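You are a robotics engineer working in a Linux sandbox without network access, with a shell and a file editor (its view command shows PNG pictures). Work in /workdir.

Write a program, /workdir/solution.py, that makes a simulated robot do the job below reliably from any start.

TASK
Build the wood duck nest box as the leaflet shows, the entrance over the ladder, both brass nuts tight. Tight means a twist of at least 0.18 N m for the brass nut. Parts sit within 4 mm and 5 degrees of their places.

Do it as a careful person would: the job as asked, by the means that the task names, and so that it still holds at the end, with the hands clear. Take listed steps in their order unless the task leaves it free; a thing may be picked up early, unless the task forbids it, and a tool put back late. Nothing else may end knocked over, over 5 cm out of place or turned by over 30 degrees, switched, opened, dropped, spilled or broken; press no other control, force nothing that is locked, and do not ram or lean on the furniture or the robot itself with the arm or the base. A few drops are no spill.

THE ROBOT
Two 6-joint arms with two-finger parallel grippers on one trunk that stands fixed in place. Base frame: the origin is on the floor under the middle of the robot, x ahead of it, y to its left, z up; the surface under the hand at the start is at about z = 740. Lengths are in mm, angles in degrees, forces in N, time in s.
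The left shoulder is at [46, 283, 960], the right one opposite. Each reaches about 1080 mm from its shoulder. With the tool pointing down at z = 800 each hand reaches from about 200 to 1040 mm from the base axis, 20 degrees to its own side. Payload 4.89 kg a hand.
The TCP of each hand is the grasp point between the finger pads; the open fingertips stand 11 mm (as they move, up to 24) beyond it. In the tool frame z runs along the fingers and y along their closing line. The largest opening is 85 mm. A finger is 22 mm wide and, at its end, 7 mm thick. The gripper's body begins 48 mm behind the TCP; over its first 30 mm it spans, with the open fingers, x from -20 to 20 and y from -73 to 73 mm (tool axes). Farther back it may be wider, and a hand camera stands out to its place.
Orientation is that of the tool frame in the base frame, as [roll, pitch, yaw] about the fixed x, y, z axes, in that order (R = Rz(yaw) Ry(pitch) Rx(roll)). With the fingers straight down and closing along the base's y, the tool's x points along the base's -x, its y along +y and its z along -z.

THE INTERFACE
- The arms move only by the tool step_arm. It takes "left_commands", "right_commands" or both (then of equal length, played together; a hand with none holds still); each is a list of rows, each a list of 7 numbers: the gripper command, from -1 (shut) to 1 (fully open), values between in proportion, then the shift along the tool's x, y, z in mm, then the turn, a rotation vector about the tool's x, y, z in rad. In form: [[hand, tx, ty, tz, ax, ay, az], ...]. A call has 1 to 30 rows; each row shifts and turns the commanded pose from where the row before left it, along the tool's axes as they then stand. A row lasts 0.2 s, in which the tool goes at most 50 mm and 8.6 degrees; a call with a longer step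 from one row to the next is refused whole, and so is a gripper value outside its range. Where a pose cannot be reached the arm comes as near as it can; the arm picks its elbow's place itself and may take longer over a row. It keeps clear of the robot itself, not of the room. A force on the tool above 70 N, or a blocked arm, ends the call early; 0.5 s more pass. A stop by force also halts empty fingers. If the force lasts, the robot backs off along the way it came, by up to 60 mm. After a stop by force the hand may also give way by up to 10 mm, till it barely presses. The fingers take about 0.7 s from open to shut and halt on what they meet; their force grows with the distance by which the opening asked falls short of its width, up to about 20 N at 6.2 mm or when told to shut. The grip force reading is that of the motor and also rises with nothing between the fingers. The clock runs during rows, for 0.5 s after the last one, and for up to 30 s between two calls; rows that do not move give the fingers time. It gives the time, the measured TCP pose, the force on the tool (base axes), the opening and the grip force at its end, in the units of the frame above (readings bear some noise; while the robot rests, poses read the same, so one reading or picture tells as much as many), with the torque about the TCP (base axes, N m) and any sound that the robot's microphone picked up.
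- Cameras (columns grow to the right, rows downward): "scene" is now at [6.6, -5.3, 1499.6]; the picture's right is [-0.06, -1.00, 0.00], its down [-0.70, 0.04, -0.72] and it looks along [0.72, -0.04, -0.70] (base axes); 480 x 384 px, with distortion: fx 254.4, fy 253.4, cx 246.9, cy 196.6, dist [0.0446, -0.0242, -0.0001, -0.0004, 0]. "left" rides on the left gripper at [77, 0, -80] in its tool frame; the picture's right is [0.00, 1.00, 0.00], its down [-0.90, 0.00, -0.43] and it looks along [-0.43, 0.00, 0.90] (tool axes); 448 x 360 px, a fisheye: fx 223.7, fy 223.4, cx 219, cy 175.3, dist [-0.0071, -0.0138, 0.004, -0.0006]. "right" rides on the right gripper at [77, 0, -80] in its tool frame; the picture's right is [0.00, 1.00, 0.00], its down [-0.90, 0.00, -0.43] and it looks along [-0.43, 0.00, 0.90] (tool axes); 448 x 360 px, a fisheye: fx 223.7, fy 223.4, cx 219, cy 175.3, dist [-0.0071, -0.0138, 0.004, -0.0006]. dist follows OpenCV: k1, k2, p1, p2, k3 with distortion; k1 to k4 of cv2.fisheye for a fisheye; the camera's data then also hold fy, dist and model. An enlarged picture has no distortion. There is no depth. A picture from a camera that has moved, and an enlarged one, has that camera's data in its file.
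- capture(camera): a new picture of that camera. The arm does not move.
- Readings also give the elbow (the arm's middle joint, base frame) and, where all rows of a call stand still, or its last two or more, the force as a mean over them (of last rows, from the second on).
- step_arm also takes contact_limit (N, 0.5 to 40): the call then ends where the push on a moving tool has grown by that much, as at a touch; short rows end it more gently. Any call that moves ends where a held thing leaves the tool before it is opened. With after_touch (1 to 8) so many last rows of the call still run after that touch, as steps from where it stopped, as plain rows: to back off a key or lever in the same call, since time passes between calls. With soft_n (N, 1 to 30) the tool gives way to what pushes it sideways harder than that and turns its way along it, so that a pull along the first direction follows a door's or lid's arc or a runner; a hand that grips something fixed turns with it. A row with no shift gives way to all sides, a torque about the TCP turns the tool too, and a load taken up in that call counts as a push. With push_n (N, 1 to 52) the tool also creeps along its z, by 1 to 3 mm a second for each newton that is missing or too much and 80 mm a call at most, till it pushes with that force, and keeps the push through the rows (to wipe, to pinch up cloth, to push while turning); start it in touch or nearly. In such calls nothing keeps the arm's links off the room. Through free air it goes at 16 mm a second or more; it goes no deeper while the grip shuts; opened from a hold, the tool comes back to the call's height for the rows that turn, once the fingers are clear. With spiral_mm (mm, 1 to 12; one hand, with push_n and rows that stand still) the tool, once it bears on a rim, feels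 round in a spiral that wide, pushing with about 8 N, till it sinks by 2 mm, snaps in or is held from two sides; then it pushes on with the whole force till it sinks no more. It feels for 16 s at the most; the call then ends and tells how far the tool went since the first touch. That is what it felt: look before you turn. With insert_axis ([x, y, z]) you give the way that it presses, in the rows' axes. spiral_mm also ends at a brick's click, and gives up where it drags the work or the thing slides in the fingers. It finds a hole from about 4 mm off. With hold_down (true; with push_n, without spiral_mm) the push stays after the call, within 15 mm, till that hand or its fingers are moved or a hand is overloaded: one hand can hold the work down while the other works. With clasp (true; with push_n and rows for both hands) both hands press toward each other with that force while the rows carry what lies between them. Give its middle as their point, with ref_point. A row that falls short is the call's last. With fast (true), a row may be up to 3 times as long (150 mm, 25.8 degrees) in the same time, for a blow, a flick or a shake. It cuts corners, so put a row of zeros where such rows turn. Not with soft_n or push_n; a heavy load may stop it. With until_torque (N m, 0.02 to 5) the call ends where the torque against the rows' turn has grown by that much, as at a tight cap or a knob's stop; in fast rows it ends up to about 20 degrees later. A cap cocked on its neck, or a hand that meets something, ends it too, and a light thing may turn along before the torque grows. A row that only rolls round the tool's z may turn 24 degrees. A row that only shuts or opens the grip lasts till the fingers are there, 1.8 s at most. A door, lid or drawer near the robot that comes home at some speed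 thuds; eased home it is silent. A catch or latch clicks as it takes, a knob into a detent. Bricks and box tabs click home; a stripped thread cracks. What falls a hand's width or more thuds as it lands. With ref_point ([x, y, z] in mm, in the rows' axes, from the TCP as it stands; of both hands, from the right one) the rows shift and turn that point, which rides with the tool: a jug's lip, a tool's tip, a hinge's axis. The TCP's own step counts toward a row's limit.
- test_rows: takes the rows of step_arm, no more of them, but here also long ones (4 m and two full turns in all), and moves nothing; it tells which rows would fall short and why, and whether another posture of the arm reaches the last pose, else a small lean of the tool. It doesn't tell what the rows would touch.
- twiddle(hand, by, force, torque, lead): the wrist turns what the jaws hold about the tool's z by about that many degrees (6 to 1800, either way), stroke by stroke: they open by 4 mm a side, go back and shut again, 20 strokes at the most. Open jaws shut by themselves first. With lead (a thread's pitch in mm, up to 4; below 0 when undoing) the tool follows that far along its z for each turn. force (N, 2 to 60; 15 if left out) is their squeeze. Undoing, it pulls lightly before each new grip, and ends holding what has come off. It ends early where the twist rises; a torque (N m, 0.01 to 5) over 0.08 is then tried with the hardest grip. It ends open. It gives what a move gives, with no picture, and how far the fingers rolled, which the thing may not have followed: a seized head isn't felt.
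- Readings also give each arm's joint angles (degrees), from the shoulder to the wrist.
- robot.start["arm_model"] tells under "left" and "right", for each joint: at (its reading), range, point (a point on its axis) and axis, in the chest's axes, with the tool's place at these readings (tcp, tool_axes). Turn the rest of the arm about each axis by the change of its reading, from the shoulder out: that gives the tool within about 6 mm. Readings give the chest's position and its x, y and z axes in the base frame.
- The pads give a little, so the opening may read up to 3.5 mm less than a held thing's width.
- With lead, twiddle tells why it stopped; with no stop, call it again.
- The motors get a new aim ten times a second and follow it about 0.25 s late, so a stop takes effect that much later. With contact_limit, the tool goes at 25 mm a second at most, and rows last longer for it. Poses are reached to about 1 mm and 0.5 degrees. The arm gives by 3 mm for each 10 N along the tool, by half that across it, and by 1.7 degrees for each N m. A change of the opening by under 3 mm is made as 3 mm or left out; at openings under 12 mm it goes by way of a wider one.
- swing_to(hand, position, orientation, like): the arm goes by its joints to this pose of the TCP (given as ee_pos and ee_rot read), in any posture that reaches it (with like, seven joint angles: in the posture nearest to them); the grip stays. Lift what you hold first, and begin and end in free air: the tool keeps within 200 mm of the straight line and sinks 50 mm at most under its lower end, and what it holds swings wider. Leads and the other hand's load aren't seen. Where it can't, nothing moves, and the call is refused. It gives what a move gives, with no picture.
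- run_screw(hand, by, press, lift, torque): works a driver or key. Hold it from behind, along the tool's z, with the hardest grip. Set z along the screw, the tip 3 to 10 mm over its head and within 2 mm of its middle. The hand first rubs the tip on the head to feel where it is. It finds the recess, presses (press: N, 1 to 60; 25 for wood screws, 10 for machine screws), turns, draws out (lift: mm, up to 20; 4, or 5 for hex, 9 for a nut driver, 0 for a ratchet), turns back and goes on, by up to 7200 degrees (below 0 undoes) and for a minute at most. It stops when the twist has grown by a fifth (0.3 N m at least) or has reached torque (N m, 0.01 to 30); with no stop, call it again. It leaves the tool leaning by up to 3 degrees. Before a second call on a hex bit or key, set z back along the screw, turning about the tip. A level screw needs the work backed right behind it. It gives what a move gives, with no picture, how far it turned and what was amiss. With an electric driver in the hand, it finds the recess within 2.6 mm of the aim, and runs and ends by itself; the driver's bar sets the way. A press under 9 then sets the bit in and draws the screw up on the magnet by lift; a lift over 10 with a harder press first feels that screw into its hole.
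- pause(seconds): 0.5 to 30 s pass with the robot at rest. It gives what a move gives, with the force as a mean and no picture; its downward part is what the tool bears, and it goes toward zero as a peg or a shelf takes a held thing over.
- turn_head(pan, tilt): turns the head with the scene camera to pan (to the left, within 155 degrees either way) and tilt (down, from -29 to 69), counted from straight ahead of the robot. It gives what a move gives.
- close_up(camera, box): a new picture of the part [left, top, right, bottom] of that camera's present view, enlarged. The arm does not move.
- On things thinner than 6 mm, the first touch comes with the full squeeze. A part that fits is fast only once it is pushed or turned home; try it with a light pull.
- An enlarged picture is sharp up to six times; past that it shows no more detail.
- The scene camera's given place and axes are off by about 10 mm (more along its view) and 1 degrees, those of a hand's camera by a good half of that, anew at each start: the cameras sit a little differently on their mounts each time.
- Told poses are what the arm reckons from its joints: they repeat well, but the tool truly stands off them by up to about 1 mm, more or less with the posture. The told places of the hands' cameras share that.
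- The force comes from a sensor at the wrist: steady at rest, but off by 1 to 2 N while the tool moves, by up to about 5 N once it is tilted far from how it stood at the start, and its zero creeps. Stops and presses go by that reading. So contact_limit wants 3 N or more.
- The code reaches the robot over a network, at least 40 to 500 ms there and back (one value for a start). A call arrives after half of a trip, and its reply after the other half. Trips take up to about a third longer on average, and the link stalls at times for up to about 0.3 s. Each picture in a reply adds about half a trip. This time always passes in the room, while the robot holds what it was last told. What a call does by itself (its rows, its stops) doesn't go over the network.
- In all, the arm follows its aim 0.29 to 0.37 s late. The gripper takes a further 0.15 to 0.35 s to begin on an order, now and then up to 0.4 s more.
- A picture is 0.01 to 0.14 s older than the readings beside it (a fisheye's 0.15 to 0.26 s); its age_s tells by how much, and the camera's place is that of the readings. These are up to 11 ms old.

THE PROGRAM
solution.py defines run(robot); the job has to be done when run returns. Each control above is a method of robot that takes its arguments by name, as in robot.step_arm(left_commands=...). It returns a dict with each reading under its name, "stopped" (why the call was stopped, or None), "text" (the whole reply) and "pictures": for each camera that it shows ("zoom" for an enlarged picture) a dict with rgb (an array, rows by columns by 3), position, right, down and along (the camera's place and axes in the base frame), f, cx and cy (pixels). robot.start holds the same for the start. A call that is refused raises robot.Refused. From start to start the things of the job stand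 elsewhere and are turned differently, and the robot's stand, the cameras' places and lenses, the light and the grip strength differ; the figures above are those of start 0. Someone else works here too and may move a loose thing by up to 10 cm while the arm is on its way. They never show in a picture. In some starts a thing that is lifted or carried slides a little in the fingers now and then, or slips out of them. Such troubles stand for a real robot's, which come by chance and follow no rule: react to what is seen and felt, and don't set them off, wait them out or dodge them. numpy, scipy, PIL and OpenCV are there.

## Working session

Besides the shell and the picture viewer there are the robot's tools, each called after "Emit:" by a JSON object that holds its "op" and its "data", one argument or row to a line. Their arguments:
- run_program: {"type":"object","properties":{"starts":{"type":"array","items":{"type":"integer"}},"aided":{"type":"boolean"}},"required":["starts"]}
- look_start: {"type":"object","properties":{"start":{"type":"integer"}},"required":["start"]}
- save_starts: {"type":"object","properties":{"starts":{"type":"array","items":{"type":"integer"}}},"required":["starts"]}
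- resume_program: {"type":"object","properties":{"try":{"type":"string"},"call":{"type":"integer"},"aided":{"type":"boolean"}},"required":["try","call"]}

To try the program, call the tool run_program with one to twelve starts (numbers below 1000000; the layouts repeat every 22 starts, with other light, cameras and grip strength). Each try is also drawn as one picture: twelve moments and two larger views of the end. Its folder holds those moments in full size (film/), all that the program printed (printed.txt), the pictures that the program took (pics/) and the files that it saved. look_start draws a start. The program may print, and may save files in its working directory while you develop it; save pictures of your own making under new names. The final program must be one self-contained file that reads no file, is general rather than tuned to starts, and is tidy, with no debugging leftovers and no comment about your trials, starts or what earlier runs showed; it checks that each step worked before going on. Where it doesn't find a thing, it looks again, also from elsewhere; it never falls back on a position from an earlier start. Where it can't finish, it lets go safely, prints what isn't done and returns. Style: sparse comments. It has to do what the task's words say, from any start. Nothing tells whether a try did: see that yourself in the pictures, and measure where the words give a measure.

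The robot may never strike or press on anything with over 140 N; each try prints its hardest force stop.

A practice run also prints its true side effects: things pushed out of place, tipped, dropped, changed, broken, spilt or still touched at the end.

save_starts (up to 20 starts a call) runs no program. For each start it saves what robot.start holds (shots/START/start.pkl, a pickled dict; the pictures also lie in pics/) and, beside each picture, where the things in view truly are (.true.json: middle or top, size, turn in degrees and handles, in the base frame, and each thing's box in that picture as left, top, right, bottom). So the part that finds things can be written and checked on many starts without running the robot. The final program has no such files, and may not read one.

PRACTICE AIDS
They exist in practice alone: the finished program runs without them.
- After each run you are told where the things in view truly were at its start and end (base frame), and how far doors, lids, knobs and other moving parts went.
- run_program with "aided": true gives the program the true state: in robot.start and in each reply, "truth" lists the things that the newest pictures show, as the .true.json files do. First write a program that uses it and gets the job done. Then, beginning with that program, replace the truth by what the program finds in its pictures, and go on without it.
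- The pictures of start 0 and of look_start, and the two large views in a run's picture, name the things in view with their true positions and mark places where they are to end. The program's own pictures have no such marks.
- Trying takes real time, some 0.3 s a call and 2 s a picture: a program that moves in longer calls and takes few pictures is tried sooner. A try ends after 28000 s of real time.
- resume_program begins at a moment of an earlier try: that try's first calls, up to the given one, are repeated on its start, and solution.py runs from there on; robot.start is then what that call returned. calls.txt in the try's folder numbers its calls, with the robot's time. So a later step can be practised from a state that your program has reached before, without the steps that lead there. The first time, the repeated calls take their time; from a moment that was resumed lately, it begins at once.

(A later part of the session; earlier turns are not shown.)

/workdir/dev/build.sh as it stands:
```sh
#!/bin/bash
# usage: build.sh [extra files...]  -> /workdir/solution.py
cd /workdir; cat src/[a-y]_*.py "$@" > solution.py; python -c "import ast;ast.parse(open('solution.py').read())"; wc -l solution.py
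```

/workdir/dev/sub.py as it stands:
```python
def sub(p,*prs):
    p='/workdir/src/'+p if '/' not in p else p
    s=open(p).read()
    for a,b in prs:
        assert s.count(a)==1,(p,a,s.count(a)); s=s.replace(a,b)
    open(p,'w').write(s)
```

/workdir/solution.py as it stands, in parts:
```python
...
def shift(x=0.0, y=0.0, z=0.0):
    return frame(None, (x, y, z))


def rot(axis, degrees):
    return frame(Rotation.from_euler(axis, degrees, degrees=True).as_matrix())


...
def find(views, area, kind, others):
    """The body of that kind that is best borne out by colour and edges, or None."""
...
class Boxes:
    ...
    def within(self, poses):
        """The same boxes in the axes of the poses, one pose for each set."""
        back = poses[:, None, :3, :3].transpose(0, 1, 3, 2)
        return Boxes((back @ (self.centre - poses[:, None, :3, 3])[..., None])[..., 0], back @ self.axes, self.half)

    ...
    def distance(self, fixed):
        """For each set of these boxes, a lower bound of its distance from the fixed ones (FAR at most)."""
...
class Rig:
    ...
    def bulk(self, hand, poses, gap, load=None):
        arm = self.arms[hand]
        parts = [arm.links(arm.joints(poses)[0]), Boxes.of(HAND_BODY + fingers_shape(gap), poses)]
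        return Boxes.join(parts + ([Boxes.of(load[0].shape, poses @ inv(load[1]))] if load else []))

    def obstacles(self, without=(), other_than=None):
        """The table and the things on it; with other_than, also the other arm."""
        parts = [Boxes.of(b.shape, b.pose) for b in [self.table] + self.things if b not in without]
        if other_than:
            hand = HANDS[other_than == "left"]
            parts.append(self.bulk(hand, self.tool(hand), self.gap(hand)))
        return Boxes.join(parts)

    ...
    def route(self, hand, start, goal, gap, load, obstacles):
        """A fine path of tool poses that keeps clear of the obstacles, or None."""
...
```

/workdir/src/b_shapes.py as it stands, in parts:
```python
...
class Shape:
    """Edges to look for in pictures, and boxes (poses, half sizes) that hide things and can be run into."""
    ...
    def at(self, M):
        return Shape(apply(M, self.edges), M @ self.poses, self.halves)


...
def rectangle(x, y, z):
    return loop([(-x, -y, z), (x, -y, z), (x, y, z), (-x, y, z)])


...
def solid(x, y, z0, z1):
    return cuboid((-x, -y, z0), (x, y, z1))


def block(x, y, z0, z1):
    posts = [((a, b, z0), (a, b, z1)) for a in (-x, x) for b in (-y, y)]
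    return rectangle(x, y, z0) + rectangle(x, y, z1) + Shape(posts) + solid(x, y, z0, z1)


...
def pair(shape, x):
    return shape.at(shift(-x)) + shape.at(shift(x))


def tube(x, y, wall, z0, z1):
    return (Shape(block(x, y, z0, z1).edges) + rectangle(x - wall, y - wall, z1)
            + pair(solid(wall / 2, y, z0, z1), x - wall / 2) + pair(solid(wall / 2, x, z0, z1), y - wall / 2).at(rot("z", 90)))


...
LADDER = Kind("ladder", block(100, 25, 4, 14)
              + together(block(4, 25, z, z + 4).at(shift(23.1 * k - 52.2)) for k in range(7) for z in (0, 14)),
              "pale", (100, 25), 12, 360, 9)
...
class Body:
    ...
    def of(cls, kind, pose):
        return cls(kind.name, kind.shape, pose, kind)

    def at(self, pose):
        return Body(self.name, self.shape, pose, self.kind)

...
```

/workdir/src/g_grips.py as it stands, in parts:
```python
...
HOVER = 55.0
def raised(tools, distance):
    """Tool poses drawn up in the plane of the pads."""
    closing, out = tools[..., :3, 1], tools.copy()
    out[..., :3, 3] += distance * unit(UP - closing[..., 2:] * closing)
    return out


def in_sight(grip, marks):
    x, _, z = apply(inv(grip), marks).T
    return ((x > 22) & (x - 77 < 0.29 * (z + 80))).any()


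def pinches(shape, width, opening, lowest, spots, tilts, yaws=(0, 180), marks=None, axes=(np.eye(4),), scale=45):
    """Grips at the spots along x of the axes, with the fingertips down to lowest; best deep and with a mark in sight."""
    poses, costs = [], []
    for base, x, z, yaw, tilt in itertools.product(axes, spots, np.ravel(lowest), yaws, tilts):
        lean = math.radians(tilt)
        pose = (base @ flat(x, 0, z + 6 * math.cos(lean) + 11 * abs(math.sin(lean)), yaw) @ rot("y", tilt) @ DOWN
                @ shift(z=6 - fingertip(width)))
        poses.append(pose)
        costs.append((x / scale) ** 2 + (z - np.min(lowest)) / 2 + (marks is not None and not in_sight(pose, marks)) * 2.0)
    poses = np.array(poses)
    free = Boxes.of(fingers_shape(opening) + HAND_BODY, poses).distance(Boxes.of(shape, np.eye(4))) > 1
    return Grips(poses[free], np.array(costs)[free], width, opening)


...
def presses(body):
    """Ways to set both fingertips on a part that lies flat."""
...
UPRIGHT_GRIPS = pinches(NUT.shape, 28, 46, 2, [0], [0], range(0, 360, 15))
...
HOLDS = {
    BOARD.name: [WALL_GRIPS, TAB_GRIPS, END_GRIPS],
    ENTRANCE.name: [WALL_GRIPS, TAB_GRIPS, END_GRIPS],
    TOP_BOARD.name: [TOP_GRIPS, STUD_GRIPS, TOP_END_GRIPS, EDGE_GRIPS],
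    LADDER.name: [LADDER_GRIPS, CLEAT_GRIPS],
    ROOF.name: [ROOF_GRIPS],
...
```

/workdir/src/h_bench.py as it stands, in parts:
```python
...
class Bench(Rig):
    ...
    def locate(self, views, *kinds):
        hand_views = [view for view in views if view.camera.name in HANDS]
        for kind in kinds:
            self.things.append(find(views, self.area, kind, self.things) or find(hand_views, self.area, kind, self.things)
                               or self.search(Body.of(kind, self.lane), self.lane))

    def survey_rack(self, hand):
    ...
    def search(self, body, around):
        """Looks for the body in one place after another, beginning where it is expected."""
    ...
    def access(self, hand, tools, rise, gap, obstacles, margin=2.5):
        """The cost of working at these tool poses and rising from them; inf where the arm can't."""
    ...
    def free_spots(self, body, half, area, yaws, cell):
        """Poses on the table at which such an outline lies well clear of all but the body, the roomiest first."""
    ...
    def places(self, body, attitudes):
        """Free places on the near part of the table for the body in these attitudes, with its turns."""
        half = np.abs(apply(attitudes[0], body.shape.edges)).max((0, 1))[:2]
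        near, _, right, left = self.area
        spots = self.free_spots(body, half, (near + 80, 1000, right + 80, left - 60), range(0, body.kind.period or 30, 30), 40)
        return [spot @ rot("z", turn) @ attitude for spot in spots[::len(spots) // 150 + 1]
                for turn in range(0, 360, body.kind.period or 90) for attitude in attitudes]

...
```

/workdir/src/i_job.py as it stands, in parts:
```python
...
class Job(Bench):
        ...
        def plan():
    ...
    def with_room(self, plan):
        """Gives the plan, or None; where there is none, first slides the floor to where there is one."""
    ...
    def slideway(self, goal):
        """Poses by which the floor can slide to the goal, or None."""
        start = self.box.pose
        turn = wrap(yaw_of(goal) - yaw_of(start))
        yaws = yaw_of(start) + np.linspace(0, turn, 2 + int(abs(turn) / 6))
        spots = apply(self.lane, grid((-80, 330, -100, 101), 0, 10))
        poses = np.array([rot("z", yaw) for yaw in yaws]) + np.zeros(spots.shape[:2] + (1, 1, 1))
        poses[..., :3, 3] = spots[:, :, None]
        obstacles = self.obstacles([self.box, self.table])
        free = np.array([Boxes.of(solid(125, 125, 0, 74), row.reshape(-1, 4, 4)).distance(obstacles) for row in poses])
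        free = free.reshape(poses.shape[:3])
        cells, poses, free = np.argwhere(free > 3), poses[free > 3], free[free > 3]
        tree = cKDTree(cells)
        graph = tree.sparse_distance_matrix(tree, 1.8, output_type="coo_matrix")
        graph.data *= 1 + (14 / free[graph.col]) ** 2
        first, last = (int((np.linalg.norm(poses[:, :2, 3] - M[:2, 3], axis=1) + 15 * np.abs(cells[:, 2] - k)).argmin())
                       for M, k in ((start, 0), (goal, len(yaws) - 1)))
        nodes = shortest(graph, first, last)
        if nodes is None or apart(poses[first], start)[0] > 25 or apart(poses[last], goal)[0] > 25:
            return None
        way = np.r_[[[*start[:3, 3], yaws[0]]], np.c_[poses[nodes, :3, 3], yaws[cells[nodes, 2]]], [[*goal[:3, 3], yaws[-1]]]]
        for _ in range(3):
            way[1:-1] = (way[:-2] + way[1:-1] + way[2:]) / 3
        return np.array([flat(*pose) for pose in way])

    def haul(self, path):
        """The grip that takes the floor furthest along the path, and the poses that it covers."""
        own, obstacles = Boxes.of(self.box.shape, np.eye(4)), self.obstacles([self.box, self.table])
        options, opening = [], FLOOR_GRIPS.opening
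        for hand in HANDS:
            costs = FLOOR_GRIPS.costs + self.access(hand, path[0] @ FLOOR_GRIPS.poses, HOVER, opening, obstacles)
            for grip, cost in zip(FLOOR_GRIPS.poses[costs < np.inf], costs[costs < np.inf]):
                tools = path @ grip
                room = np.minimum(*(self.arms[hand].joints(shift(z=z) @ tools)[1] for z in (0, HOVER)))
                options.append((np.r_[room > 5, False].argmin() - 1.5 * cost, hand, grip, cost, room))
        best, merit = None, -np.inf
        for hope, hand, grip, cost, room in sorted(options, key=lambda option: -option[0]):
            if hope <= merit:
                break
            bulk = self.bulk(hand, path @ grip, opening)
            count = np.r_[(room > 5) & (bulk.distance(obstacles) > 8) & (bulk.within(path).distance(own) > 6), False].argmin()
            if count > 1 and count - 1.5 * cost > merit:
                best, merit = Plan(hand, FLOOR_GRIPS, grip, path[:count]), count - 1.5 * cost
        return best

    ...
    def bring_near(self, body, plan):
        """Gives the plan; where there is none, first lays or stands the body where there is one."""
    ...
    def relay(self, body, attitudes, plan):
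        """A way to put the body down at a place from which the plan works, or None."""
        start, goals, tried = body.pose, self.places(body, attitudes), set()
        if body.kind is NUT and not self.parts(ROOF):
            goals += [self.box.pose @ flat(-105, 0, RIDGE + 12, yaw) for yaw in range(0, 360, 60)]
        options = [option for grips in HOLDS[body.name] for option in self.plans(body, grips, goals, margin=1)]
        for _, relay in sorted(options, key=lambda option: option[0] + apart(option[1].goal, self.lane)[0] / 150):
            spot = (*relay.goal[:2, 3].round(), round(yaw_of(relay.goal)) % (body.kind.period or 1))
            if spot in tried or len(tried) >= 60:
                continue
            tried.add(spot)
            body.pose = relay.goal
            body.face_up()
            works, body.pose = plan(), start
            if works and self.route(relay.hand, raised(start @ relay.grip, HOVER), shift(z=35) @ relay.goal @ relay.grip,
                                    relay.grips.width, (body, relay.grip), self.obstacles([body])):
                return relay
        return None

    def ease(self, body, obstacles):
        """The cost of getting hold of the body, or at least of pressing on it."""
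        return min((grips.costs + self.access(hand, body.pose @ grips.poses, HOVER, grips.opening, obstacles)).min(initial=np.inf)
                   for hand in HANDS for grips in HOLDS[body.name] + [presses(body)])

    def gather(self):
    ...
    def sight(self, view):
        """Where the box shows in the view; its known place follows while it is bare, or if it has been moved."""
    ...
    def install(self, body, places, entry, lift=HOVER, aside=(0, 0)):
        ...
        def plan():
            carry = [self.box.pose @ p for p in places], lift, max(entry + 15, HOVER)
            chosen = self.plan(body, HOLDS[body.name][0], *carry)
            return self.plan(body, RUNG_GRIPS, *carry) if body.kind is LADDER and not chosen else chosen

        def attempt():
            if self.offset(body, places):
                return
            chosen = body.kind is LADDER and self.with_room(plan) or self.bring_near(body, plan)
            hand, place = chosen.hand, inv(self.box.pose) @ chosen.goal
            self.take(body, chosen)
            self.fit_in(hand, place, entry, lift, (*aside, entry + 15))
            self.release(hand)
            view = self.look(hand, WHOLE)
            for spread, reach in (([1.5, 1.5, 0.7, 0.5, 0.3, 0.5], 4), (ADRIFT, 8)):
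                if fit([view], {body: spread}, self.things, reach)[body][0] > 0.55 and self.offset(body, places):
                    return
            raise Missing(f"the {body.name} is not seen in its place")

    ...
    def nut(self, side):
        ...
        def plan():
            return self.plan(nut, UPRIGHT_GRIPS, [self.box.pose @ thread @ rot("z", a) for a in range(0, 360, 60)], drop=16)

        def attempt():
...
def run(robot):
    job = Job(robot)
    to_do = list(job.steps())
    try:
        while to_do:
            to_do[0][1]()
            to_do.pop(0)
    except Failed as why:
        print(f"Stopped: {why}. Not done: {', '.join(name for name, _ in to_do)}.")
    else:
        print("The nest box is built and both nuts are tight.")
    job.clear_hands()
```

View /workdir/dev/v/a.png

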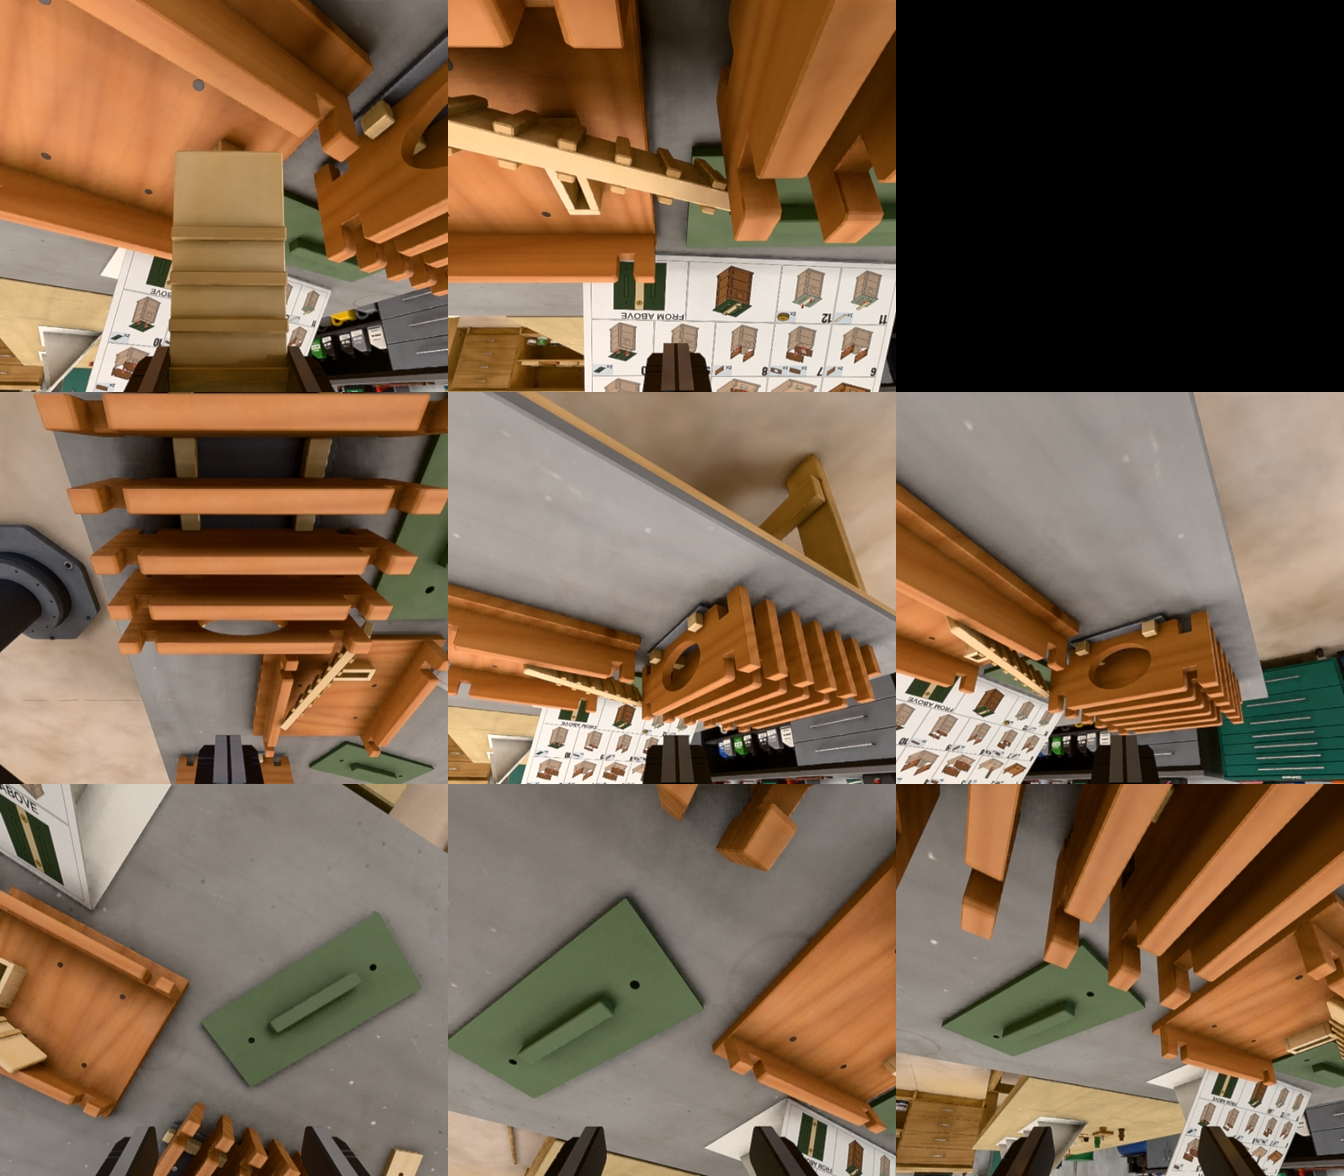

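```bash
cd /workdir; cat src/c_vision.py src/d_finding.py
```

```text
# ---------------------------------------------------------------- pictures and model fitting

FRAME = np.array([p for p in itertools.product(np.linspace(-1, 1, 5), repeat=3) if np.isin(p, (-1, 1)).sum() > 1])


def first_hit(origins, rays, bodies, slack=0.7):
    """At which multiple of its length each ray first meets one of the bodies."""
    out = np.full(len(rays), np.inf)
    for body in bodies:
        for pose, half in zip(body.pose @ body.shape.poses, body.shape.halves - slack):
            start, ray = (origins - pose[:3, 3]) @ pose[:3, :3], rays @ pose[:3, :3]
            ray = 1 / np.where(np.abs(ray) < 1e-6, 1e-6, ray)
            a, b = (-half - start) * ray, (half - start) * ray
            enter, leave = np.minimum(a, b).max(1), np.maximum(a, b).min(1)
            out = np.where((enter < leave) & (leave > 0), np.minimum(enter, out), out)
    return out


def pick(image, uv, mode=cv2.INTER_LINEAR):
    """The image's values at a table of pixels; 0 outside it."""
    uv = uv.astype(np.float32)
    return cv2.remap(image, uv[..., 0], uv[..., 1], mode)


class Camera:
    """pose is the error of the camera's mount, grey the table's colour as it sees it."""

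    def __init__(self, name):
        self.name, self.pose, self.grey = name, np.eye(4), None
        self.spread = [10, 10, 12, 1, 1, 1] if name == "scene" else [4, 4, 5, 0.5, 0.5, 0.5]


class View:
    def __init__(self, picture, camera, gap=85.0):
        self.camera, self.rgb = camera, picture["rgb"]
        self.model = picture.get("model", "pinhole")
        self.dist = picture.get("dist")
        self.focal = np.array([picture["f"], picture.get("fy", picture["f"])])
        self.centre = np.array([picture["cx"], picture["cy"]])
        axes = np.array([picture["right"], picture["down"], picture["along"]]).T
        self.told = frame(Rotation.from_matrix(axes).as_matrix(), picture["position"])
        self.tool = self.told @ inv(CAMERA)
        self.own = [] if camera.name == "scene" else [Body("gripper", fingers_shape(gap), self.tool)]

    @property
    def pose(self):
        return self.told @ self.camera.pose

    def pixels(self, P):
        k = self.dist
        if self.model == "fisheye":
            r = np.maximum(np.hypot(P[..., 0], P[..., 1]), 1e-6)
            t = np.arctan2(r, P[..., 2])
            u = t * t
            scale = t * (1 + u * (k[0] + u * (k[1] + u * (k[2] + u * k[3])))) / r
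            return self.centre + self.focal * P[..., :2] * np.where(t < 1.4, scale, 1e3)[..., None]
        xy = P[..., :2] / np.maximum(P[..., 2:], 1e-3)
        if self.model == "radial":
            u = np.minimum((xy ** 2).sum(-1, keepdims=True), 2.0)
            x, y = xy[..., :1], xy[..., 1:]
            xy = xy * (1 + u * (k[0] + u * (k[1] + u * k[4]))) + np.concatenate(
                [2 * k[2] * x * y + k[3] * (u + 2 * x * x), k[2] * (u + 2 * y * y) + 2 * k[3] * x * y], -1)
        return self.centre + self.focal * xy

    def project(self, P):
        return self.pixels(apply(inv(self.pose), P))

    def inside(self, uv, margin=3):
        h, w = self.rgb.shape[:2]
        ok = (uv >= margin).all(-1) & (uv[..., 0] < w - margin) & (uv[..., 1] < h - margin)
        if self.model == "fisheye":
            ok &= np.linalg.norm(uv - self.centre, axis=-1) < 216 - margin
        return ok

    def hidden(self, P, bodies):
        """Which points have one of the bodies between them and the camera."""
        return first_hit(self.pose[:3, 3], P - self.pose[:3, 3], list(bodies) + self.own) < 1

    def covered(self, uv, bodies):
        """Which pixels lie on or right beside one of the bodies."""
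        mask = np.zeros(self.rgb.shape[:2], np.uint8)
        for body in list(bodies) + self.own:
            for pose, half in zip(inv(self.pose) @ body.pose @ body.shape.poses, body.shape.halves):
                P = apply(pose, FRAME * half)
                P = P[P[:, 2] > np.maximum(5, 0.22 * np.hypot(P[:, 0], P[:, 1]))]
                if len(P) > 2:
                    cv2.fillConvexPoly(mask, cv2.convexHull(np.round(self.pixels(P)).astype(np.int32)), 1)
        return pick(cv2.dilate(mask, np.ones((3, 3))), uv, cv2.INTER_NEAREST) > 0

    def tones(self):
        return cv2.GaussianBlur(np.log(self.rgb.astype(np.float32) + 25), (0, 0), 0.7)

    def slopes(self):
        """For each pixel the tensor (xx, xy, yy) of its colour's slope, of size 1 at a clear edge."""
        gx, gy = (cv2.Sobel(self.tones, cv2.CV_32F, k, 1 - k, scale=0.25) for k in (1, 0))
        tensor = np.stack([(gx * gx).sum(2), (gx * gy).sum(2), (gy * gy).sum(2)], -1)
        size = np.sqrt(tensor[..., 0] + tensor[..., 2]) + 1e-6
        return tensor * (np.clip((size - 0.04) / 0.25, 0, 1) / size ** 2)[..., None]

    def sample(self, uv):
        uv = uv.astype(np.float32)
        return cv2.remap(self.tones, uv[..., 0], uv[..., 1], cv2.INTER_LINEAR, borderMode=cv2.BORDER_REPLICATE)


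def edge_points(view, body, others, spacing=6.0):
    """Points on the body's edges that the view should show, with the edges' directions (body axes)."""
    edges = body.shape.edges
    size = np.linalg.norm(edges[:, 1] - edges[:, 0], axis=1)
    fine = np.maximum(1, np.round(size / 1.2)).astype(int)
    which = np.repeat(np.arange(len(edges)), fine)
    part = (np.arange(len(which)) - np.repeat(np.cumsum(fine) - fine, fine) + 0.5) / fine[which]
    step = (edges[:, 1] - edges[:, 0])[which]
    P = edges[which, 0] + part[:, None] * step
    uv = view.project(apply(body.pose, P))
    run = np.linalg.norm(view.project(apply(body.pose, P + step / fine[which, None])) - uv, axis=1)
    run = np.where(view.inside(uv, 5), np.minimum(run, spacing), 0)
    clear = (np.minimum(part, 1 - part) * size[which] > 1.2) | (size[which] < 6.5)
    keep = (np.diff(np.floor(np.cumsum(run) / spacing), prepend=0) > 0) & clear
    P, step = P[keep], step[keep]
    seen = ~view.hidden(apply(body.pose, P), [body] + [b for b in others if b is not body])
    return P[seen], unit(step[seen])


def edge_geometry(view, pose, P, D):
    """Pixels, image normals and the gradient of the offset along the normal (camera axes)."""
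    M = inv(view.pose) @ pose
    Q = apply(M, P)
    uv = view.pixels(Q)
    J = np.stack([(view.pixels(Q + 0.1 * e) - uv) * 10 for e in np.eye(3)], -1)
    along = unit(np.einsum("nij,nj->ni", J, D @ M[:3, :3].T))
    normal = np.c_[-along[:, 1], along[:, 0]]
    return M, Q, uv, normal, np.einsum("ni,nij->nj", normal, J)


def edge_search(view, uv, normal, reach):
    """Offset (pixels) and strength of the likeliest colour step along each normal."""
    n = int(min(reach.max(), 45)) + 2
    s = np.arange(-n, n + 1.0)
    line = uv[:, None] + s[:, None] * normal[:, None]
    along = np.c_[normal[:, 1], -normal[:, 0]][:, None]
    tones = sum(view.sample(line + k * along) for k in (-2, 0, 2)) / 3
    slope = np.linalg.norm(tones[:, 2:] - tones[:, :-2], axis=2)
    left, mid, right = slope[:, :-2], slope[:, 1:-1], slope[:, 2:]
    s = s[2:-2]
    worth = np.sqrt(np.minimum(mid, 0.5)) * np.exp(-(s / reach[:, None]) ** 2)
    worth *= (mid >= left) & (mid > right) & (np.abs(s) <= reach[:, None])
    rows, best = np.arange(len(uv)), worth.argmax(1)
    left, mid, right = left[rows, best], mid[rows, best], right[rows, best]
    offset = s[best] + np.clip(0.5 * (right - left) / np.maximum(2 * mid - left - right, 1e-6), -0.5, 0.5)
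    return offset, np.where(worth[rows, best] > 0, mid, 0)


def fit(views, loose, others=(), reach=6.0):
    """Moves bodies (and camera mounts) till their edges lie on those in the views.

    loose maps each body or camera to its six prior spreads (mm, degrees; own axes).
    Returns for each body the share of its edge points that were found, and their number.
    """
    keys, first = list(loose), [k.pose for k in loose]
    spread = np.maximum(np.concatenate(list(loose.values())), 1e-4)
    bodies = [k for k in keys if isinstance(k, Body)]
    everything = bodies + [b for b in others if b not in bodies]
    moved = np.zeros(len(spread))
    reaches = [reach * 0.6 ** k for k in range(9) if reach * 0.6 ** k > 1.2] + [1.0, 1.0]
    for turn, span in enumerate(reaches):
        if turn in (0, len(reaches) - 2):
            points = [(v, b, *edge_points(v, b, everything)) for v in views for b in bodies]
            points = [p for p in points if len(p[2])]
        matches = []
        for view, body, P, D in points:
            _, _, uv, normal, slope = edge_geometry(view, body.pose, P, D)
            window = np.maximum(span * np.linalg.norm(slope, axis=1), 2.5)
            offset, strength = edge_search(view, uv, normal, window)
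            matches.append((uv + offset[:, None] * normal, np.clip((strength - 0.03) / 0.12, 0, 1), window))
        for softness in (0.5, 0.35, 0.25):
            H, b = np.diag(spread ** -2.0), -moved / spread ** 2
            found = {body: [0, 0] for body in bodies}
            for (view, body, P, D), (target, trust, window) in zip(points, matches):
                M, Q, uv, normal, slope = edge_geometry(view, body.pose, P, D)
                error = ((target - uv) * normal).sum(1)
                weight = trust / (1 + (error / (softness * window)) ** 2) ** 2 / (0.6 * window) ** 2
                own = slope @ M[:3, :3]
                J = np.zeros((len(P), len(spread)))
                k = 6 * keys.index(body)
                J[:, k:k + 6] = np.c_[own, np.radians(np.cross(P, own))]
                if view.camera in loose:
                    k = 6 * keys.index(view.camera)
                    J[:, k:k + 6] = -np.c_[slope, np.radians(np.cross(Q, slope))]
                H += J.T @ (J * weight[:, None])
                b += J.T @ (weight * error)
                close = np.abs(error) < np.maximum(1.2, 0.6 * np.linalg.norm(slope, axis=1))
                found[body][0] += int((close & (trust > 0.25)).sum())
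                found[body][1] += len(P)
            moved += np.linalg.solve(H, b)
            for k, key in enumerate(keys):
                key.pose = first[k] @ twist(moved[6 * k:6 * k + 6])
    return {body: (hits / max(count, 1), count) for body, (hits, count) in found.items()}


def steps(extent, step):
    n = int(extent / step + 0.5)
    return np.arange(-n, n + 1) * step


def across(normals):
    """Weights for a slope tensor that reward a slope along the normal and punish one across it."""
    x, y = normals[..., 0], normals[..., 1]
    return np.stack([1.3 * x * x - 0.3, 2.6 * x * y, 1.3 * y * y - 0.3], -1)


def sweep(view, body, others=(), **ranges):
    """Moves the body to the best of a grid of poses (x, y, z, roll, pitch, yaw; own axes)."""
    P, D = edge_points(view, body, others)
    if len(P) < 8:
        return 0.0
    P, D = P[::len(P) // 300 + 1], D[::len(P) // 300 + 1]
    x, y, z, roll, pitch, yaw = (ranges.get(k, [0.0]) for k in ("x", "y", "z", "roll", "pitch", "yaw"))
    moves = np.array(list(itertools.product(x, y, z)), float)
    grain = max([np.diff(v)[0] for v in (x, y, z) if len(v) > 1], default=1.0)
    slope = edge_geometry(view, body.pose, P, D)[4]
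    blur = max(0.8, 0.45 * grain * np.median(np.linalg.norm(slope, axis=1)))
    tensor = cv2.GaussianBlur(view.slopes, (0, 0), blur)
    best, start = -1.0, body.pose
    for turn in itertools.product(roll, pitch, yaw):
        turned = twist(np.r_[0, 0, 0, turn])
        form = across(edge_geometry(view, start @ turned, P, D)[3])
        for chunk in np.array_split(moves, len(moves) // 400 + 1):
            uv = view.project(apply(start, apply(turned, P) + chunk[:, None]))
            score = (pick(tensor, uv) * form).sum(2).mean(1)
            if score.max() > best:
                best, body.pose = score.max(), start @ shift(*chunk[score.argmax()]) @ turned
    return float(best)


def match(view, body):
    """The share of the body's edges that the view shows at best near its pose, and the pose where it does."""
    best = 0.0, body.pose
    for extent, depth, turn in ((39, 7, 0), (84, 28, 0), (84, 35, 2)):
        trial = body.at(body.pose)
        sweep(view, trial, x=steps(extent, 3), y=steps(extent, 3), z=steps(depth, 7), yaw=steps(turn, 2))
        sweep(view, trial, x=steps(4.5, 1.5), y=steps(3, 1.5), z=steps(6, 3), yaw=steps(2.4, 0.8))
        share = fit([view], {trial: [5, 5, 5, 1, 1, 1]}, reach=3.5)[trial][0]
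        best = max(best, (share, trial.pose), key=lambda option: option[0])
        if share > 0.85:
            break
    return best


def calibrate(views, body, spread):
    """Finds the body in the views of one camera, and from the differences the camera's mount; tells if it could."""
    camera, start = views[0].camera, body.pose
    matches = [(view, *match(view, body)) for view in views]
    seen = [(view, inv(view.pose) @ pose) for view, share, pose in matches if share > 0.78]
    if len(seen) < 2:
        return False
    prior = np.maximum(np.r_[spread, camera.spread], 1e-3)

    def misfit(v):
        errors = [untwist(inv(start @ twist(v[:6])) @ view.told @ twist(v[6:]) @ local) for view, local in seen]
        return np.r_[(np.array(errors) / [1, 1, 1, 0.4, 0.4, 0.2]).ravel(), v / prior]

    v = least_squares(misfit, np.zeros(12), x_scale=prior).x
    body.pose, camera.pose = start @ twist(v[:6]), twist(v[6:])
    return fit([view for view, _ in seen], {body: spread, camera: camera.spread}, reach=2.5)[body][0] > 0.72


# ---------------------------------------------------------------- finding things by their colour

# Ranges of red over green, green over blue and brightness (logarithms), counted from the table's.
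COLOURS = {
    "table": ((-0.06, 0.07), (-0.06, 0.09), (-1.2, 0.18)),
    "paper": ((-0.12, 0.02), (-0.14, 0.05), (0.15, 2.0)),
    "cedar": ((0.21, 0.8), (0.2, 1.3), (-2.0, 0.45)),
    "green": ((-0.45, -0.07), (0.1, 0.7), (-2.0, 0.2)),
    "pale": ((-0.08, 0.2), (0.07, 0.42), (-0.05, 2.0)),
    "brass": ((-0.08, 0.28), (0.38, 1.8), (-0.6, 0.7)),
}
CELL, LEAFLET = 3.0, 440.0


def hues(view, uv):
    t = view.sample(uv)
    return np.stack([t[..., 0] - t[..., 1], t[..., 1] - t[..., 2], t[..., 1]], -1)


def coloured(view, uv, colour):
    low, high = np.array(COLOURS[colour]).T
    c = hues(view, uv) - view.camera.grey
    return ((c > low) & (c < high)).all(-1)


def grid(area, z, cell=CELL):
    x, y = np.meshgrid(np.arange(area[0], area[1], cell), np.arange(area[2], area[3], cell))
    return np.stack([x, y, np.full_like(x, z)], -1)


def learn_grey(views, area):
    """The commonest dull colour on the table is the table's."""
    seen = []
    for view in views:
        uv = view.project(grid(area, TABLE, 8.0))
        seen.append(hues(view, uv)[view.inside(uv)])
    c = np.concatenate(seen)
    c = c[(np.abs(c[:, :2] - 0.09) < 0.2).all(1) & (c[:, 2] > 4.3)]
    tries = c[::len(c) // 60 + 1]
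    grey = max(tries, key=lambda g: (np.abs(c - g) < (0.03, 0.03, 0.15)).all(1).sum())
    views[0].camera.grey = np.median(c[(np.abs(c - grey) < (0.05, 0.05, 0.3)).all(1)], axis=0)


def chart(views, P, colour, others):
    """For a grid of points: 1 where the colour shows, -1 where another does, 0 where nothing is seen."""
    total, count = np.zeros(P.shape[:2]), np.zeros(P.shape[:2])
    for view in views:
        uv = view.project(P)
        seen = view.inside(uv) & ~view.covered(uv, others)
        total += seen * np.where(coloured(view, uv, colour), 1, -1)
        count += seen
    return (total / np.maximum(count, 1)).astype(np.float32)


def blobs(views, area, kind, others, count=3):
    """The likeliest poses on the table for a flat thing of that kind, with their scores."""
    a, b = kind.half
    margin = math.hypot(a, b) + 15
    P = grid(np.add(area, (-margin, margin, -margin, margin)), TABLE + kind.level)
    image = chart(views, P, kind.colour, others)
    x, y = np.meshgrid(*[steps(margin, CELL)] * 2)
    yaws = [0.0] if kind.period == 0 else np.arange(0, 90 if a == b else 180, 5.0)
    scores = []
    for yaw in yaws:
        c, s = math.cos(math.radians(yaw)), math.sin(math.radians(yaw))
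        out = np.maximum(np.abs(c * x + s * y) - a, np.abs(c * y - s * x) - b) if kind.period else np.hypot(x, y) - a
        core, ring = out < -1, (out > 3) & (out < 14)
        scores.append(cv2.filter2D(image, -1, (core / core.sum() - ring / ring.sum()).astype(np.float32) / 2))
    score, which = np.max(scores, 0), np.argmax(scores, 0)
    score[(P[..., 0] < area[0]) | (P[..., 0] > area[1]) | (P[..., 1] < area[2]) | (P[..., 1] > area[3])] = 0
    found = []
    while len(found) < count and score.max() > 0.2:
        at = np.unravel_index(score.argmax(), score.shape)
        found.append((flat(*P[at][:2], TABLE, yaws[which[at]]), float(score[at])))
        score[np.linalg.norm(P - P[at], axis=-1) < 1.6 * b] = 0
    return found


LYING = [8, 8, 0, 0, 0, 4]


def settle(views, body, others, extent, turn):
    """Fits a body that lies flat near its present pose; gives the share of its edges found and their number."""
    view = max(views, key=lambda v: len(edge_points(v, body, others)[0]))
    if extent > 3:
        sweep(view, body, others, x=steps(extent, 2), y=steps(extent, 2), yaw=steps(turn, 1.5))
    return fit(views, {body: np.multiply(LYING, [1, 1, 1, 1, 1, turn > 0])}, others, reach=3.5)[body]


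def borne_out(views, body, others):
    """Whether a fair part of the body is seen to hide the table, and it cuts into nothing else."""
    a, b = body.kind.half
    P = apply(body.pose, grid((-0.7 * a, 0.71 * a, -0.7 * b, 0.71 * b), body.kind.level, 0.2 * b))
    bare = chart(views, P, "table", others)
    solids = Boxes.join([Boxes.of(other.shape, other.pose) for other in others])
    return ((bare < 0).mean() > max(0.25, 2 * (bare > 0).mean())
            and Boxes.of(body.shape, body.pose[None]).distance(solids)[0] > -3)


def guesses(kind):
    """The turns that leave the outline alike but not the thing."""
    return range(0, kind.period or 1, 90 if kind.half[0] == kind.half[1] else 180)


def find(views, area, kind, others):
    """The body of that kind that is best borne out by colour and edges, or None."""
    best, merit = None, 0.0
    candidates = blobs(views, area, kind, others)
    for pose, score in candidates:
        if score < 0.7 * candidates[0][1]:
            break
        for turn in guesses(kind):
            body = Body.of(kind, pose @ rot("z", turn))
            share, count = settle(views, body, others, kind.half[1] / 8 + 5, 4.5 * (kind.period > 0))
            if share > 0.55 and count > 12 and share + score > merit and borne_out(views, body, others):
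                best, merit = body, share + score
    return best


def longest_run(values):
    """Start and end of the stretch with the greatest sum."""
    total = np.r_[0, np.cumsum(values)]
    end = int((total - np.minimum.accumulate(total)).argmax())
    return int(total[:end + 1].argmin()), end - 1


def find_table(views, area, others):
    """The table top's bounds: near, far, right, left."""
    P = grid(area, TABLE)
    image = chart(views, P, "table", others)
    right, left = longest_run(image[:, image.shape[1] // 3:2 * image.shape[1] // 3].sum(1))
    near, far = longest_run(image[right:left + 1].sum(0))
    return P[0, near, 0], P[0, far, 0], P[right, 0, 1], P[left, 0, 1]


def find_leaflet(views, area, others):
    """A block behind the leaflet's lower edge, or None."""
    P = grid(area, TABLE)
    paper = (chart(views, P, "paper", others) > 0).astype(np.uint8)
    paper = cv2.morphologyEx(cv2.morphologyEx(paper, cv2.MORPH_CLOSE, np.ones((5, 5))), cv2.MORPH_OPEN, np.ones((5, 5)))
    outlines = cv2.findContours(paper, cv2.RETR_EXTERNAL, cv2.CHAIN_APPROX_SIMPLE)[0]
    outline = max(outlines, key=cv2.contourArea, default=None)
    if outline is None or cv2.contourArea(outline) * CELL ** 2 < 5000:
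        return None
    hull = cv2.approxPolyDP(cv2.convexHull(outline), 2.5, True)[:, 0]
    corners = P[hull[:, 1], hull[:, 0]]
    a, b = max(zip(corners, np.roll(corners, 1, axis=0)), key=lambda e: e[1][1] - e[0][1])
    pose = flat(*a, math.degrees(math.atan2(a[0] - b[0], b[1] - a[1])))
    Q = apply(inv(pose), P[outline[:, 0, 1], outline[:, 0, 0]])
    ends = Q[Q[:, 0] < 50, 1]
    unseen = max(6, LEAFLET - np.ptp(ends))
    return Body("leaflet", cuboid((-6, ends.min() - unseen, 0), (200, ends.max() + unseen, 330)), pose)
```

```bash
cd /workdir; cat src/e_arms.py; awk 'length>120{print FILENAME": "FNR": "length}' src/*.py
```

```text
# ---------------------------------------------------------------- the arms' reach and bulk

UPPER, FORE, INSET, WRIST, TOOL = 425.0, 392.0, 134.0, 100.0, 242.0
FAR = 40.0


def dot(a, b):
    return (a * b).sum(-1)


class Boxes:
    """Oriented boxes: centres (..., 3), axes (..., 3, 3) and half sizes (..., 3)."""

    def __init__(self, centre, axes, half):
        self.centre, self.axes, self.half = centre, axes, np.broadcast_to(half, centre.shape)

    @classmethod
    def of(cls, shape, poses):
        M = poses[..., None, :, :] @ shape.poses
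        return cls(M[..., :3, 3], M[..., :3, :3], shape.halves)

    @classmethod
    def join(cls, parts):
        return cls(np.concatenate([p.centre for p in parts], -2), np.concatenate([p.axes for p in parts], -3),
                   np.concatenate([p.half for p in parts], -2))

    def within(self, poses):
        """The same boxes in the axes of the poses, one pose for each set."""
        back = poses[:, None, :3, :3].transpose(0, 1, 3, 2)
        return Boxes((back @ (self.centre - poses[:, None, :3, 3])[..., None])[..., 0], back @ self.axes, self.half)

    def extent(self):
        return (np.abs(self.axes) @ self.half[..., None])[..., 0]

    def distance(self, fixed):
        """For each set of these boxes, a lower bound of its distance from the fixed ones (FAR at most)."""
        out, own, other = np.full(len(self.centre), FAR), self.extent(), fixed.extent()
        low, high = (self.centre - own).min(0), (self.centre + own).max(0)
        a, b = np.nonzero(((low[:, None] < fixed.centre + other + FAR)
                           & (high[:, None] > fixed.centre - other - FAR)).all(-1))
        n, pair = np.nonzero((np.abs(self.centre[:, a] - fixed.centre[b]) < own[:, a] + other[b] + FAR).all(-1))
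        a, b = a[pair], b[pair]
        A, ha, hb = self.axes[n, a].transpose(0, 2, 1), self.half[n, a], fixed.half[b]
        R, t = A @ fixed.axes[b], (A @ (fixed.centre[b] - self.centre[n, a])[..., None])[..., 0]
        size, p, q = np.abs(R), [1, 2, 0], [2, 0, 1]
        faces = np.c_[np.abs(t) - ha - dot(size, hb[:, None]),
                      np.abs((R * t[..., None]).sum(1)) - hb - (size * ha[..., None]).sum(1)]
        edges = (np.abs(t[:, q, None] * R[:, p] - t[:, p, None] * R[:, q])
                 - ha[:, p, None] * size[:, q] - ha[:, q, None] * size[:, p]
                 - hb[:, None, p] * size[:, :, q] - hb[:, None, q] * size[:, :, p])
        edges = np.where(size < 0.999, edges / np.sqrt(np.maximum(1 - R * R, 1e-4)), -1e3)
        np.minimum.at(out, n, np.maximum(faces.max(1, initial=-1e3), edges.max((1, 2), initial=-1e3)))
        return out


class Arm:
    """Closed-form kinematics; the right arm is the mirror image of the left."""

    def __init__(self, hand, start):
        model = start["arm_model"][hand]
        self.mirror = np.array([1.0, SIDE[hand], 1.0])
        self.base = np.add(start["chest position"], model["point"][0])
        self.limits = np.delete(np.array(model["range"]), 2, axis=0)

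    def joints(self, M):
        """Joint angles for tool poses, and the room left to the nearest limit (below 0: out of reach)."""
        x, z = M[..., :3, 0] * self.mirror, M[..., :3, 2] * self.mirror
        W = (M[..., :3, 3] - self.base) * self.mirror - TOOL * z
        a = np.arctan2(W[..., 1], W[..., 0]) + np.arcsin(INSET / np.maximum(np.hypot(W[..., 0], W[..., 1]), INSET))
        u = np.stack([np.cos(a), np.sin(a), 0 * a], -1)
        n = np.cross(UP, u)
        e = unit(np.cross(z, n))
        P = W - WRIST * e
        span = np.hypot(dot(P, u), P[..., 2])
        bend = np.arccos(np.clip((span ** 2 - UPPER ** 2 - FORE ** 2) / (2 * UPPER * FORE), -1, 1))
        lift = np.arctan2(dot(P, u), P[..., 2]) - np.arctan2(FORE * np.sin(bend), UPPER + FORE * np.cos(bend))
        q = np.degrees(np.stack([-a, lift, bend, lift + bend - np.arctan2(dot(e, u), e[..., 2]),
                                 np.arccos(np.clip(-dot(z, n), -1, 1)),
                                 np.arctan2(dot(np.cross(e, x), z), -dot(e, x))], -1))
        q[..., 3] = wrap(q[..., 3] - 13.5) + 103.5
        room = np.minimum(q - self.limits[:, 0], self.limits[:, 1] - q).min(-1)
        return q, np.min([room, UPPER + FORE - span, 70 - np.abs(q[..., 4] - 90), span - 250], axis=0)

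    def chain(self, q):
        q = np.radians(q)[..., None]
        u = np.concatenate([np.cos(q[..., 0, :]), -np.sin(q[..., 0, :]), 0 * q[..., 0, :]], -1)
        n, slope = np.cross(UP, u), np.cumsum(q[..., 1:4, :] * [[1], [1], [-1]], axis=-2) + [[0], [0], [np.pi / 2]]
        upper, fore, e = (np.sin(slope[..., k, :]) * u + np.cos(slope[..., k, :]) * UP for k in range(3))
        z = np.sin(q[..., 4, :]) * np.cross(n, e) - np.cos(q[..., 4, :]) * n
        x = np.sin(q[..., 5, :]) * np.cross(z, e) - np.cos(q[..., 5, :]) * e
        return [v * self.mirror for v in (n, upper, fore, e, z, x)]

    def tool(self, q):
        n, upper, fore, e, z, x = self.chain(q)
        M = np.zeros(q.shape[:-1] + (4, 4))
        tcp = self.base + UPPER * upper + FORE * fore - INSET * n + WRIST * e + TOOL * z
        M[..., :3, :], M[..., 3, 3] = np.stack([x, np.cross(z, x), z, tcp], -1), 1
        return M

    def links(self, q):
        n, upper, fore, e, z, _ = self.chain(q)
        elbow = self.base + UPPER * upper
        end = elbow + FORE * fore
        bars = [(self.base - 138 * n, upper, n, -60, UPPER + 60, 62), (elbow, fore, n, -60, FORE, 50),
                (end, -n, fore, -60, INSET + 45, 44), (end - INSET * n, e, n, -62, WRIST + 45, 44),
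                (end - INSET * n + WRIST * e, z, e, -62, 105, 42)]
        return Boxes(np.stack([p + d * (a + b) / 2 for p, d, _, a, b, _ in bars], -2),
                     np.stack([np.stack([d, s, np.cross(d, s)], -1) for _, d, s, *_ in bars], -3),
                     np.array([((b - a) / 2, r, r) for *_, a, b, r in bars]))


def shortest(graph, first, last):
    length, before = dijkstra(graph, indices=first, return_predecessors=True)
    if not np.isfinite(length[last]):
        return None
    nodes = [last]
    while nodes[0] != first:
        nodes.insert(0, before[nodes[0]])
    return nodes


def between(A, B, count):
    """Poses on the straight way from A to B, both included."""
    part = np.linspace(0, 1, count + 1)[:, None] if np.isscalar(count) else np.asarray(count)[:, None]
    return A @ twists(untwist(inv(A) @ B) * part)


def strides(poses):
    """Shift (mm) and turn (rotation vector, rad) from each pose to the next, in the tool's axes."""
    back = poses[:-1, :3, :3].transpose(0, 2, 1)
    return np.c_[(back @ np.diff(poses[:, :3, 3], axis=0)[..., None])[..., 0],
                 Rotation.from_matrix(back @ poses[1:, :3, :3]).as_rotvec()]


def paced(poses, step=45.0, turn=8.0):
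    """Picks one pose for each row from a fine path, easing in and out."""
    v = strides(poses)
    effort = np.r_[0, np.cumsum(np.maximum(np.linalg.norm(v[:, :3], axis=1) / step,
                                           np.degrees(np.linalg.norm(v[:, 3:], axis=1)) / turn) + 1e-9)]
    count = math.ceil(effort[-1] + 0.9)
    speed = np.minimum(np.minimum(np.arange(count), np.arange(count)[::-1]) + 0.55, 1)
    at = np.interp(np.cumsum(speed) / speed.sum() * effort[-1], effort, np.arange(len(poses)))
    index = np.minimum(at.astype(int), len(poses) - 2)
    return np.array([between(poses[i], poses[i + 1], [t - i])[0] for i, t in zip(index, at)])
src/b_shapes.py: 75: 127
src/g_grips.py: 24: 121
src/g_grips.py: 31: 123
src/h_bench.py: 75: 122
src/h_bench.py: 194: 127
src/i_job.py: 113: 126
src/i_job.py: 133: 126
src/i_job.py: 193: 121
src/i_job.py: 200: 130
src/i_job.py: 419: 124
```

```bash
cd /workdir/dev; cat > /tmp/e.py <<'EOF'
from sub import sub
sub('b_shapes.py',
('''    return (Shape(block(x, y, z0, z1).edges) + rectangle(x - wall, y - wall, z1)
            + pair(solid(wall / 2, y, z0, z1), x - wall / 2) + pair(solid(wall / 2, x, z0, z1), y - wall / 2).at(rot("z", 90)))
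''','''    ends, sides = (pair(solid(wall / 2, b, z0, z1), a - wall / 2) for a, b in ((x, y), (y, x)))
    return Shape(block(x, y, z0, z1).edges) + rectangle(x - wall, y - wall, z1) + ends + sides.at(rot("z", 90))
'''))
sub('g_grips.py',
('''"""Grips at the spots along x of the axes, with the fingertips down to lowest; best deep and with a mark in sight."""''',
 '''"""Grips at the spots along x of the axes, fingertips down to lowest; best deep and with a mark in sight."""'''),
('''        costs.append((x / scale) ** 2 + (z - np.min(lowest)) / 2 + (marks is not None and not in_sight(pose, marks)) * 2.0)
''','''        blind = marks is not None and not in_sight(pose, marks)
        costs.append((x / scale) ** 2 + (z - np.min(lowest)) / 2 + 2.0 * blind)
'''))
sub('h_bench.py',
('''            self.things.append(find(views, self.area, kind, self.things) or find(hand_views, self.area, kind, self.things)
                               or self.search(Body.of(kind, self.lane), self.lane))
''','''            body = find(views, self.area, kind, self.things) or find(hand_views, self.area, kind, self.things)
            self.things.append(body or self.search(Body.of(kind, self.lane), self.lane))
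'''),
('''        spots = self.free_spots(body, half, (near + 80, 1000, right + 80, left - 60), range(0, body.kind.period or 30, 30), 40)
''','''        area = near + 80, 1000, right + 80, left - 60
        spots = self.free_spots(body, half, area, range(0, body.kind.period or 30, 30), 40)
'''))
sub('i_job.py',
('''        way = np.r_[[[*start[:3, 3], yaws[0]]], np.c_[poses[nodes, :3, 3], yaws[cells[nodes, 2]]], [[*goal[:3, 3], yaws[-1]]]]
''','''        way = np.c_[poses[nodes, :3, 3], yaws[cells[nodes, 2]]]
        way = np.r_[[[*start[:3, 3], yaws[0]]], way, [[*goal[:3, 3], yaws[-1]]]]
'''),
('''            count = np.r_[(room > 5) & (bulk.distance(obstacles) > 8) & (bulk.within(path).distance(own) > 6), False].argmin()
''','''            clear = (room > 5) & (bulk.distance(obstacles) > 8) & (bulk.within(path).distance(own) > 6)
            count = np.r_[clear, False].argmin()
'''),
('''            if works and self.route(relay.hand, raised(start @ relay.grip, HOVER), shift(z=35) @ relay.goal @ relay.grip,
                                    relay.grips.width, (body, relay.grip), self.obstacles([body])):
''','''            ends = raised(start @ relay.grip, HOVER), shift(z=35) @ relay.goal @ relay.grip
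            if works and self.route(relay.hand, *ends, relay.grips.width, (body, relay.grip), self.obstacles([body])):
'''),
('''        return min((grips.costs + self.access(hand, body.pose @ grips.poses, HOVER, grips.opening, obstacles)).min(initial=np.inf)
                   for hand in HANDS for grips in HOLDS[body.name] + [presses(body)])
''','''        costs = [grips.costs + self.access(hand, body.pose @ grips.poses, HOVER, grips.opening, obstacles)
                 for hand in HANDS for grips in HOLDS[body.name] + [presses(body)]]
        return np.concatenate(costs).min(initial=np.inf)
'''),
('''            return self.plan(nut, UPRIGHT_GRIPS, [self.box.pose @ thread @ rot("z", a) for a in range(0, 360, 60)], drop=16)
''','''            goals = [self.box.pose @ thread @ rot("z", yaw) for yaw in range(0, 360, 60)]
            return self.plan(nut, UPRIGHT_GRIPS, goals, drop=16)
'''),
('''            chosen = body.kind is LADDER and self.with_room(plan) or self.bring_near(body, plan)
''','''            chosen = (self.with_room(plan) if body.kind is LADDER else None) or self.bring_near(body, plan)
'''),
('''    except Failed as why:
        print(f"Stopped: {why}. Not done''','''    except Exception as why:
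        print(f"Stopped: {why}. Not done'''),
)
EOF
PYTHONPATH=. python /tmp/e.py; cd ..; awk 'length>120{print FILENAME": "FNR": "length}' src/*.py; dev/build.sh; python - <<'EOF'
import ast,re,collections
s=open('/workdir/solution.py').read(); t=ast.parse(s)
names=collections.Counter(n.id for n in ast.walk(t) if isinstance(n,ast.Name) and isinstance(n.ctx,ast.Load))
attrs=collections.Counter(n.attr for n in ast.walk(t) if isinstance(n,ast.Attribute) and isinstance(n.ctx,ast.Load))
for n in ast.walk(t):
    if isinstance(n,(ast.FunctionDef,ast.ClassDef)) and not names[n.name] and not attrs[n.name] and not n.name.startswith('__'): print('unused def',n.name)
    if isinstance(n,ast.Attribute) and isinstance(n.ctx,ast.Store) and not attrs[n.attr]: print('unused attr',n.attr)
    if isinstance(n,(ast.Import,ast.ImportFrom)):
        for a in n.names:
            if not names[a.asname or a.name]: print('unused import',a.name)
for n in t.body:
    if isinstance(n,ast.Assign):
        for x in ast.walk(n.targets[0]):
            if isinstance(x,ast.Name) and not names[x.id]: print('unused const',x.id)
for f in ast.walk(t):
    if isinstance(f,ast.FunctionDef):
        L={n.id for n in ast.walk(f) if isinstance(n,ast.Name) and isinstance(n.ctx,ast.Load)}
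        S={n.id for n in ast.walk(f) if isinstance(n,ast.Name) and isinstance(n.ctx,ast.Store)}|{a.arg for a in f.args.args}
        u=S-L-{'_','self','cls'}
        if u: print('unused local',f.name,u)
EOF
grep -n "#" solution.py | grep -v "# ----\|# -- "; grep -n "expected(" solution.py
```

```text
2082 solution.py
unused attr data
unused local search {'far'}
212:# half: the outline's half sides; level: the height it shows at; period: the turn that leaves it alike (0: any);
213:# middle: the height of its middle if it is alike upside down
549:# Ranges of red over green, green over blue and brightness (logarithms), counted from the table's.
1016:LATE = 4  # rows from a slip till it is felt
1198:# poses: the tool's, in the part's axes; width: the part's, between the pads; opening: that of the approach
1273:# For parts that have fallen: a board by a corner tab, its stud, its edges or an end; the ladder by two cleats or
1274:# its faces; a nut by its faces.
1608:TIGHT = 0.3  # N m
1609:LEAD_IN = 5.0  # height over the batten at which a nut meets the thread
1180:        view = self.expected(name)
1187:    def expected(self, name, tool=None):
```

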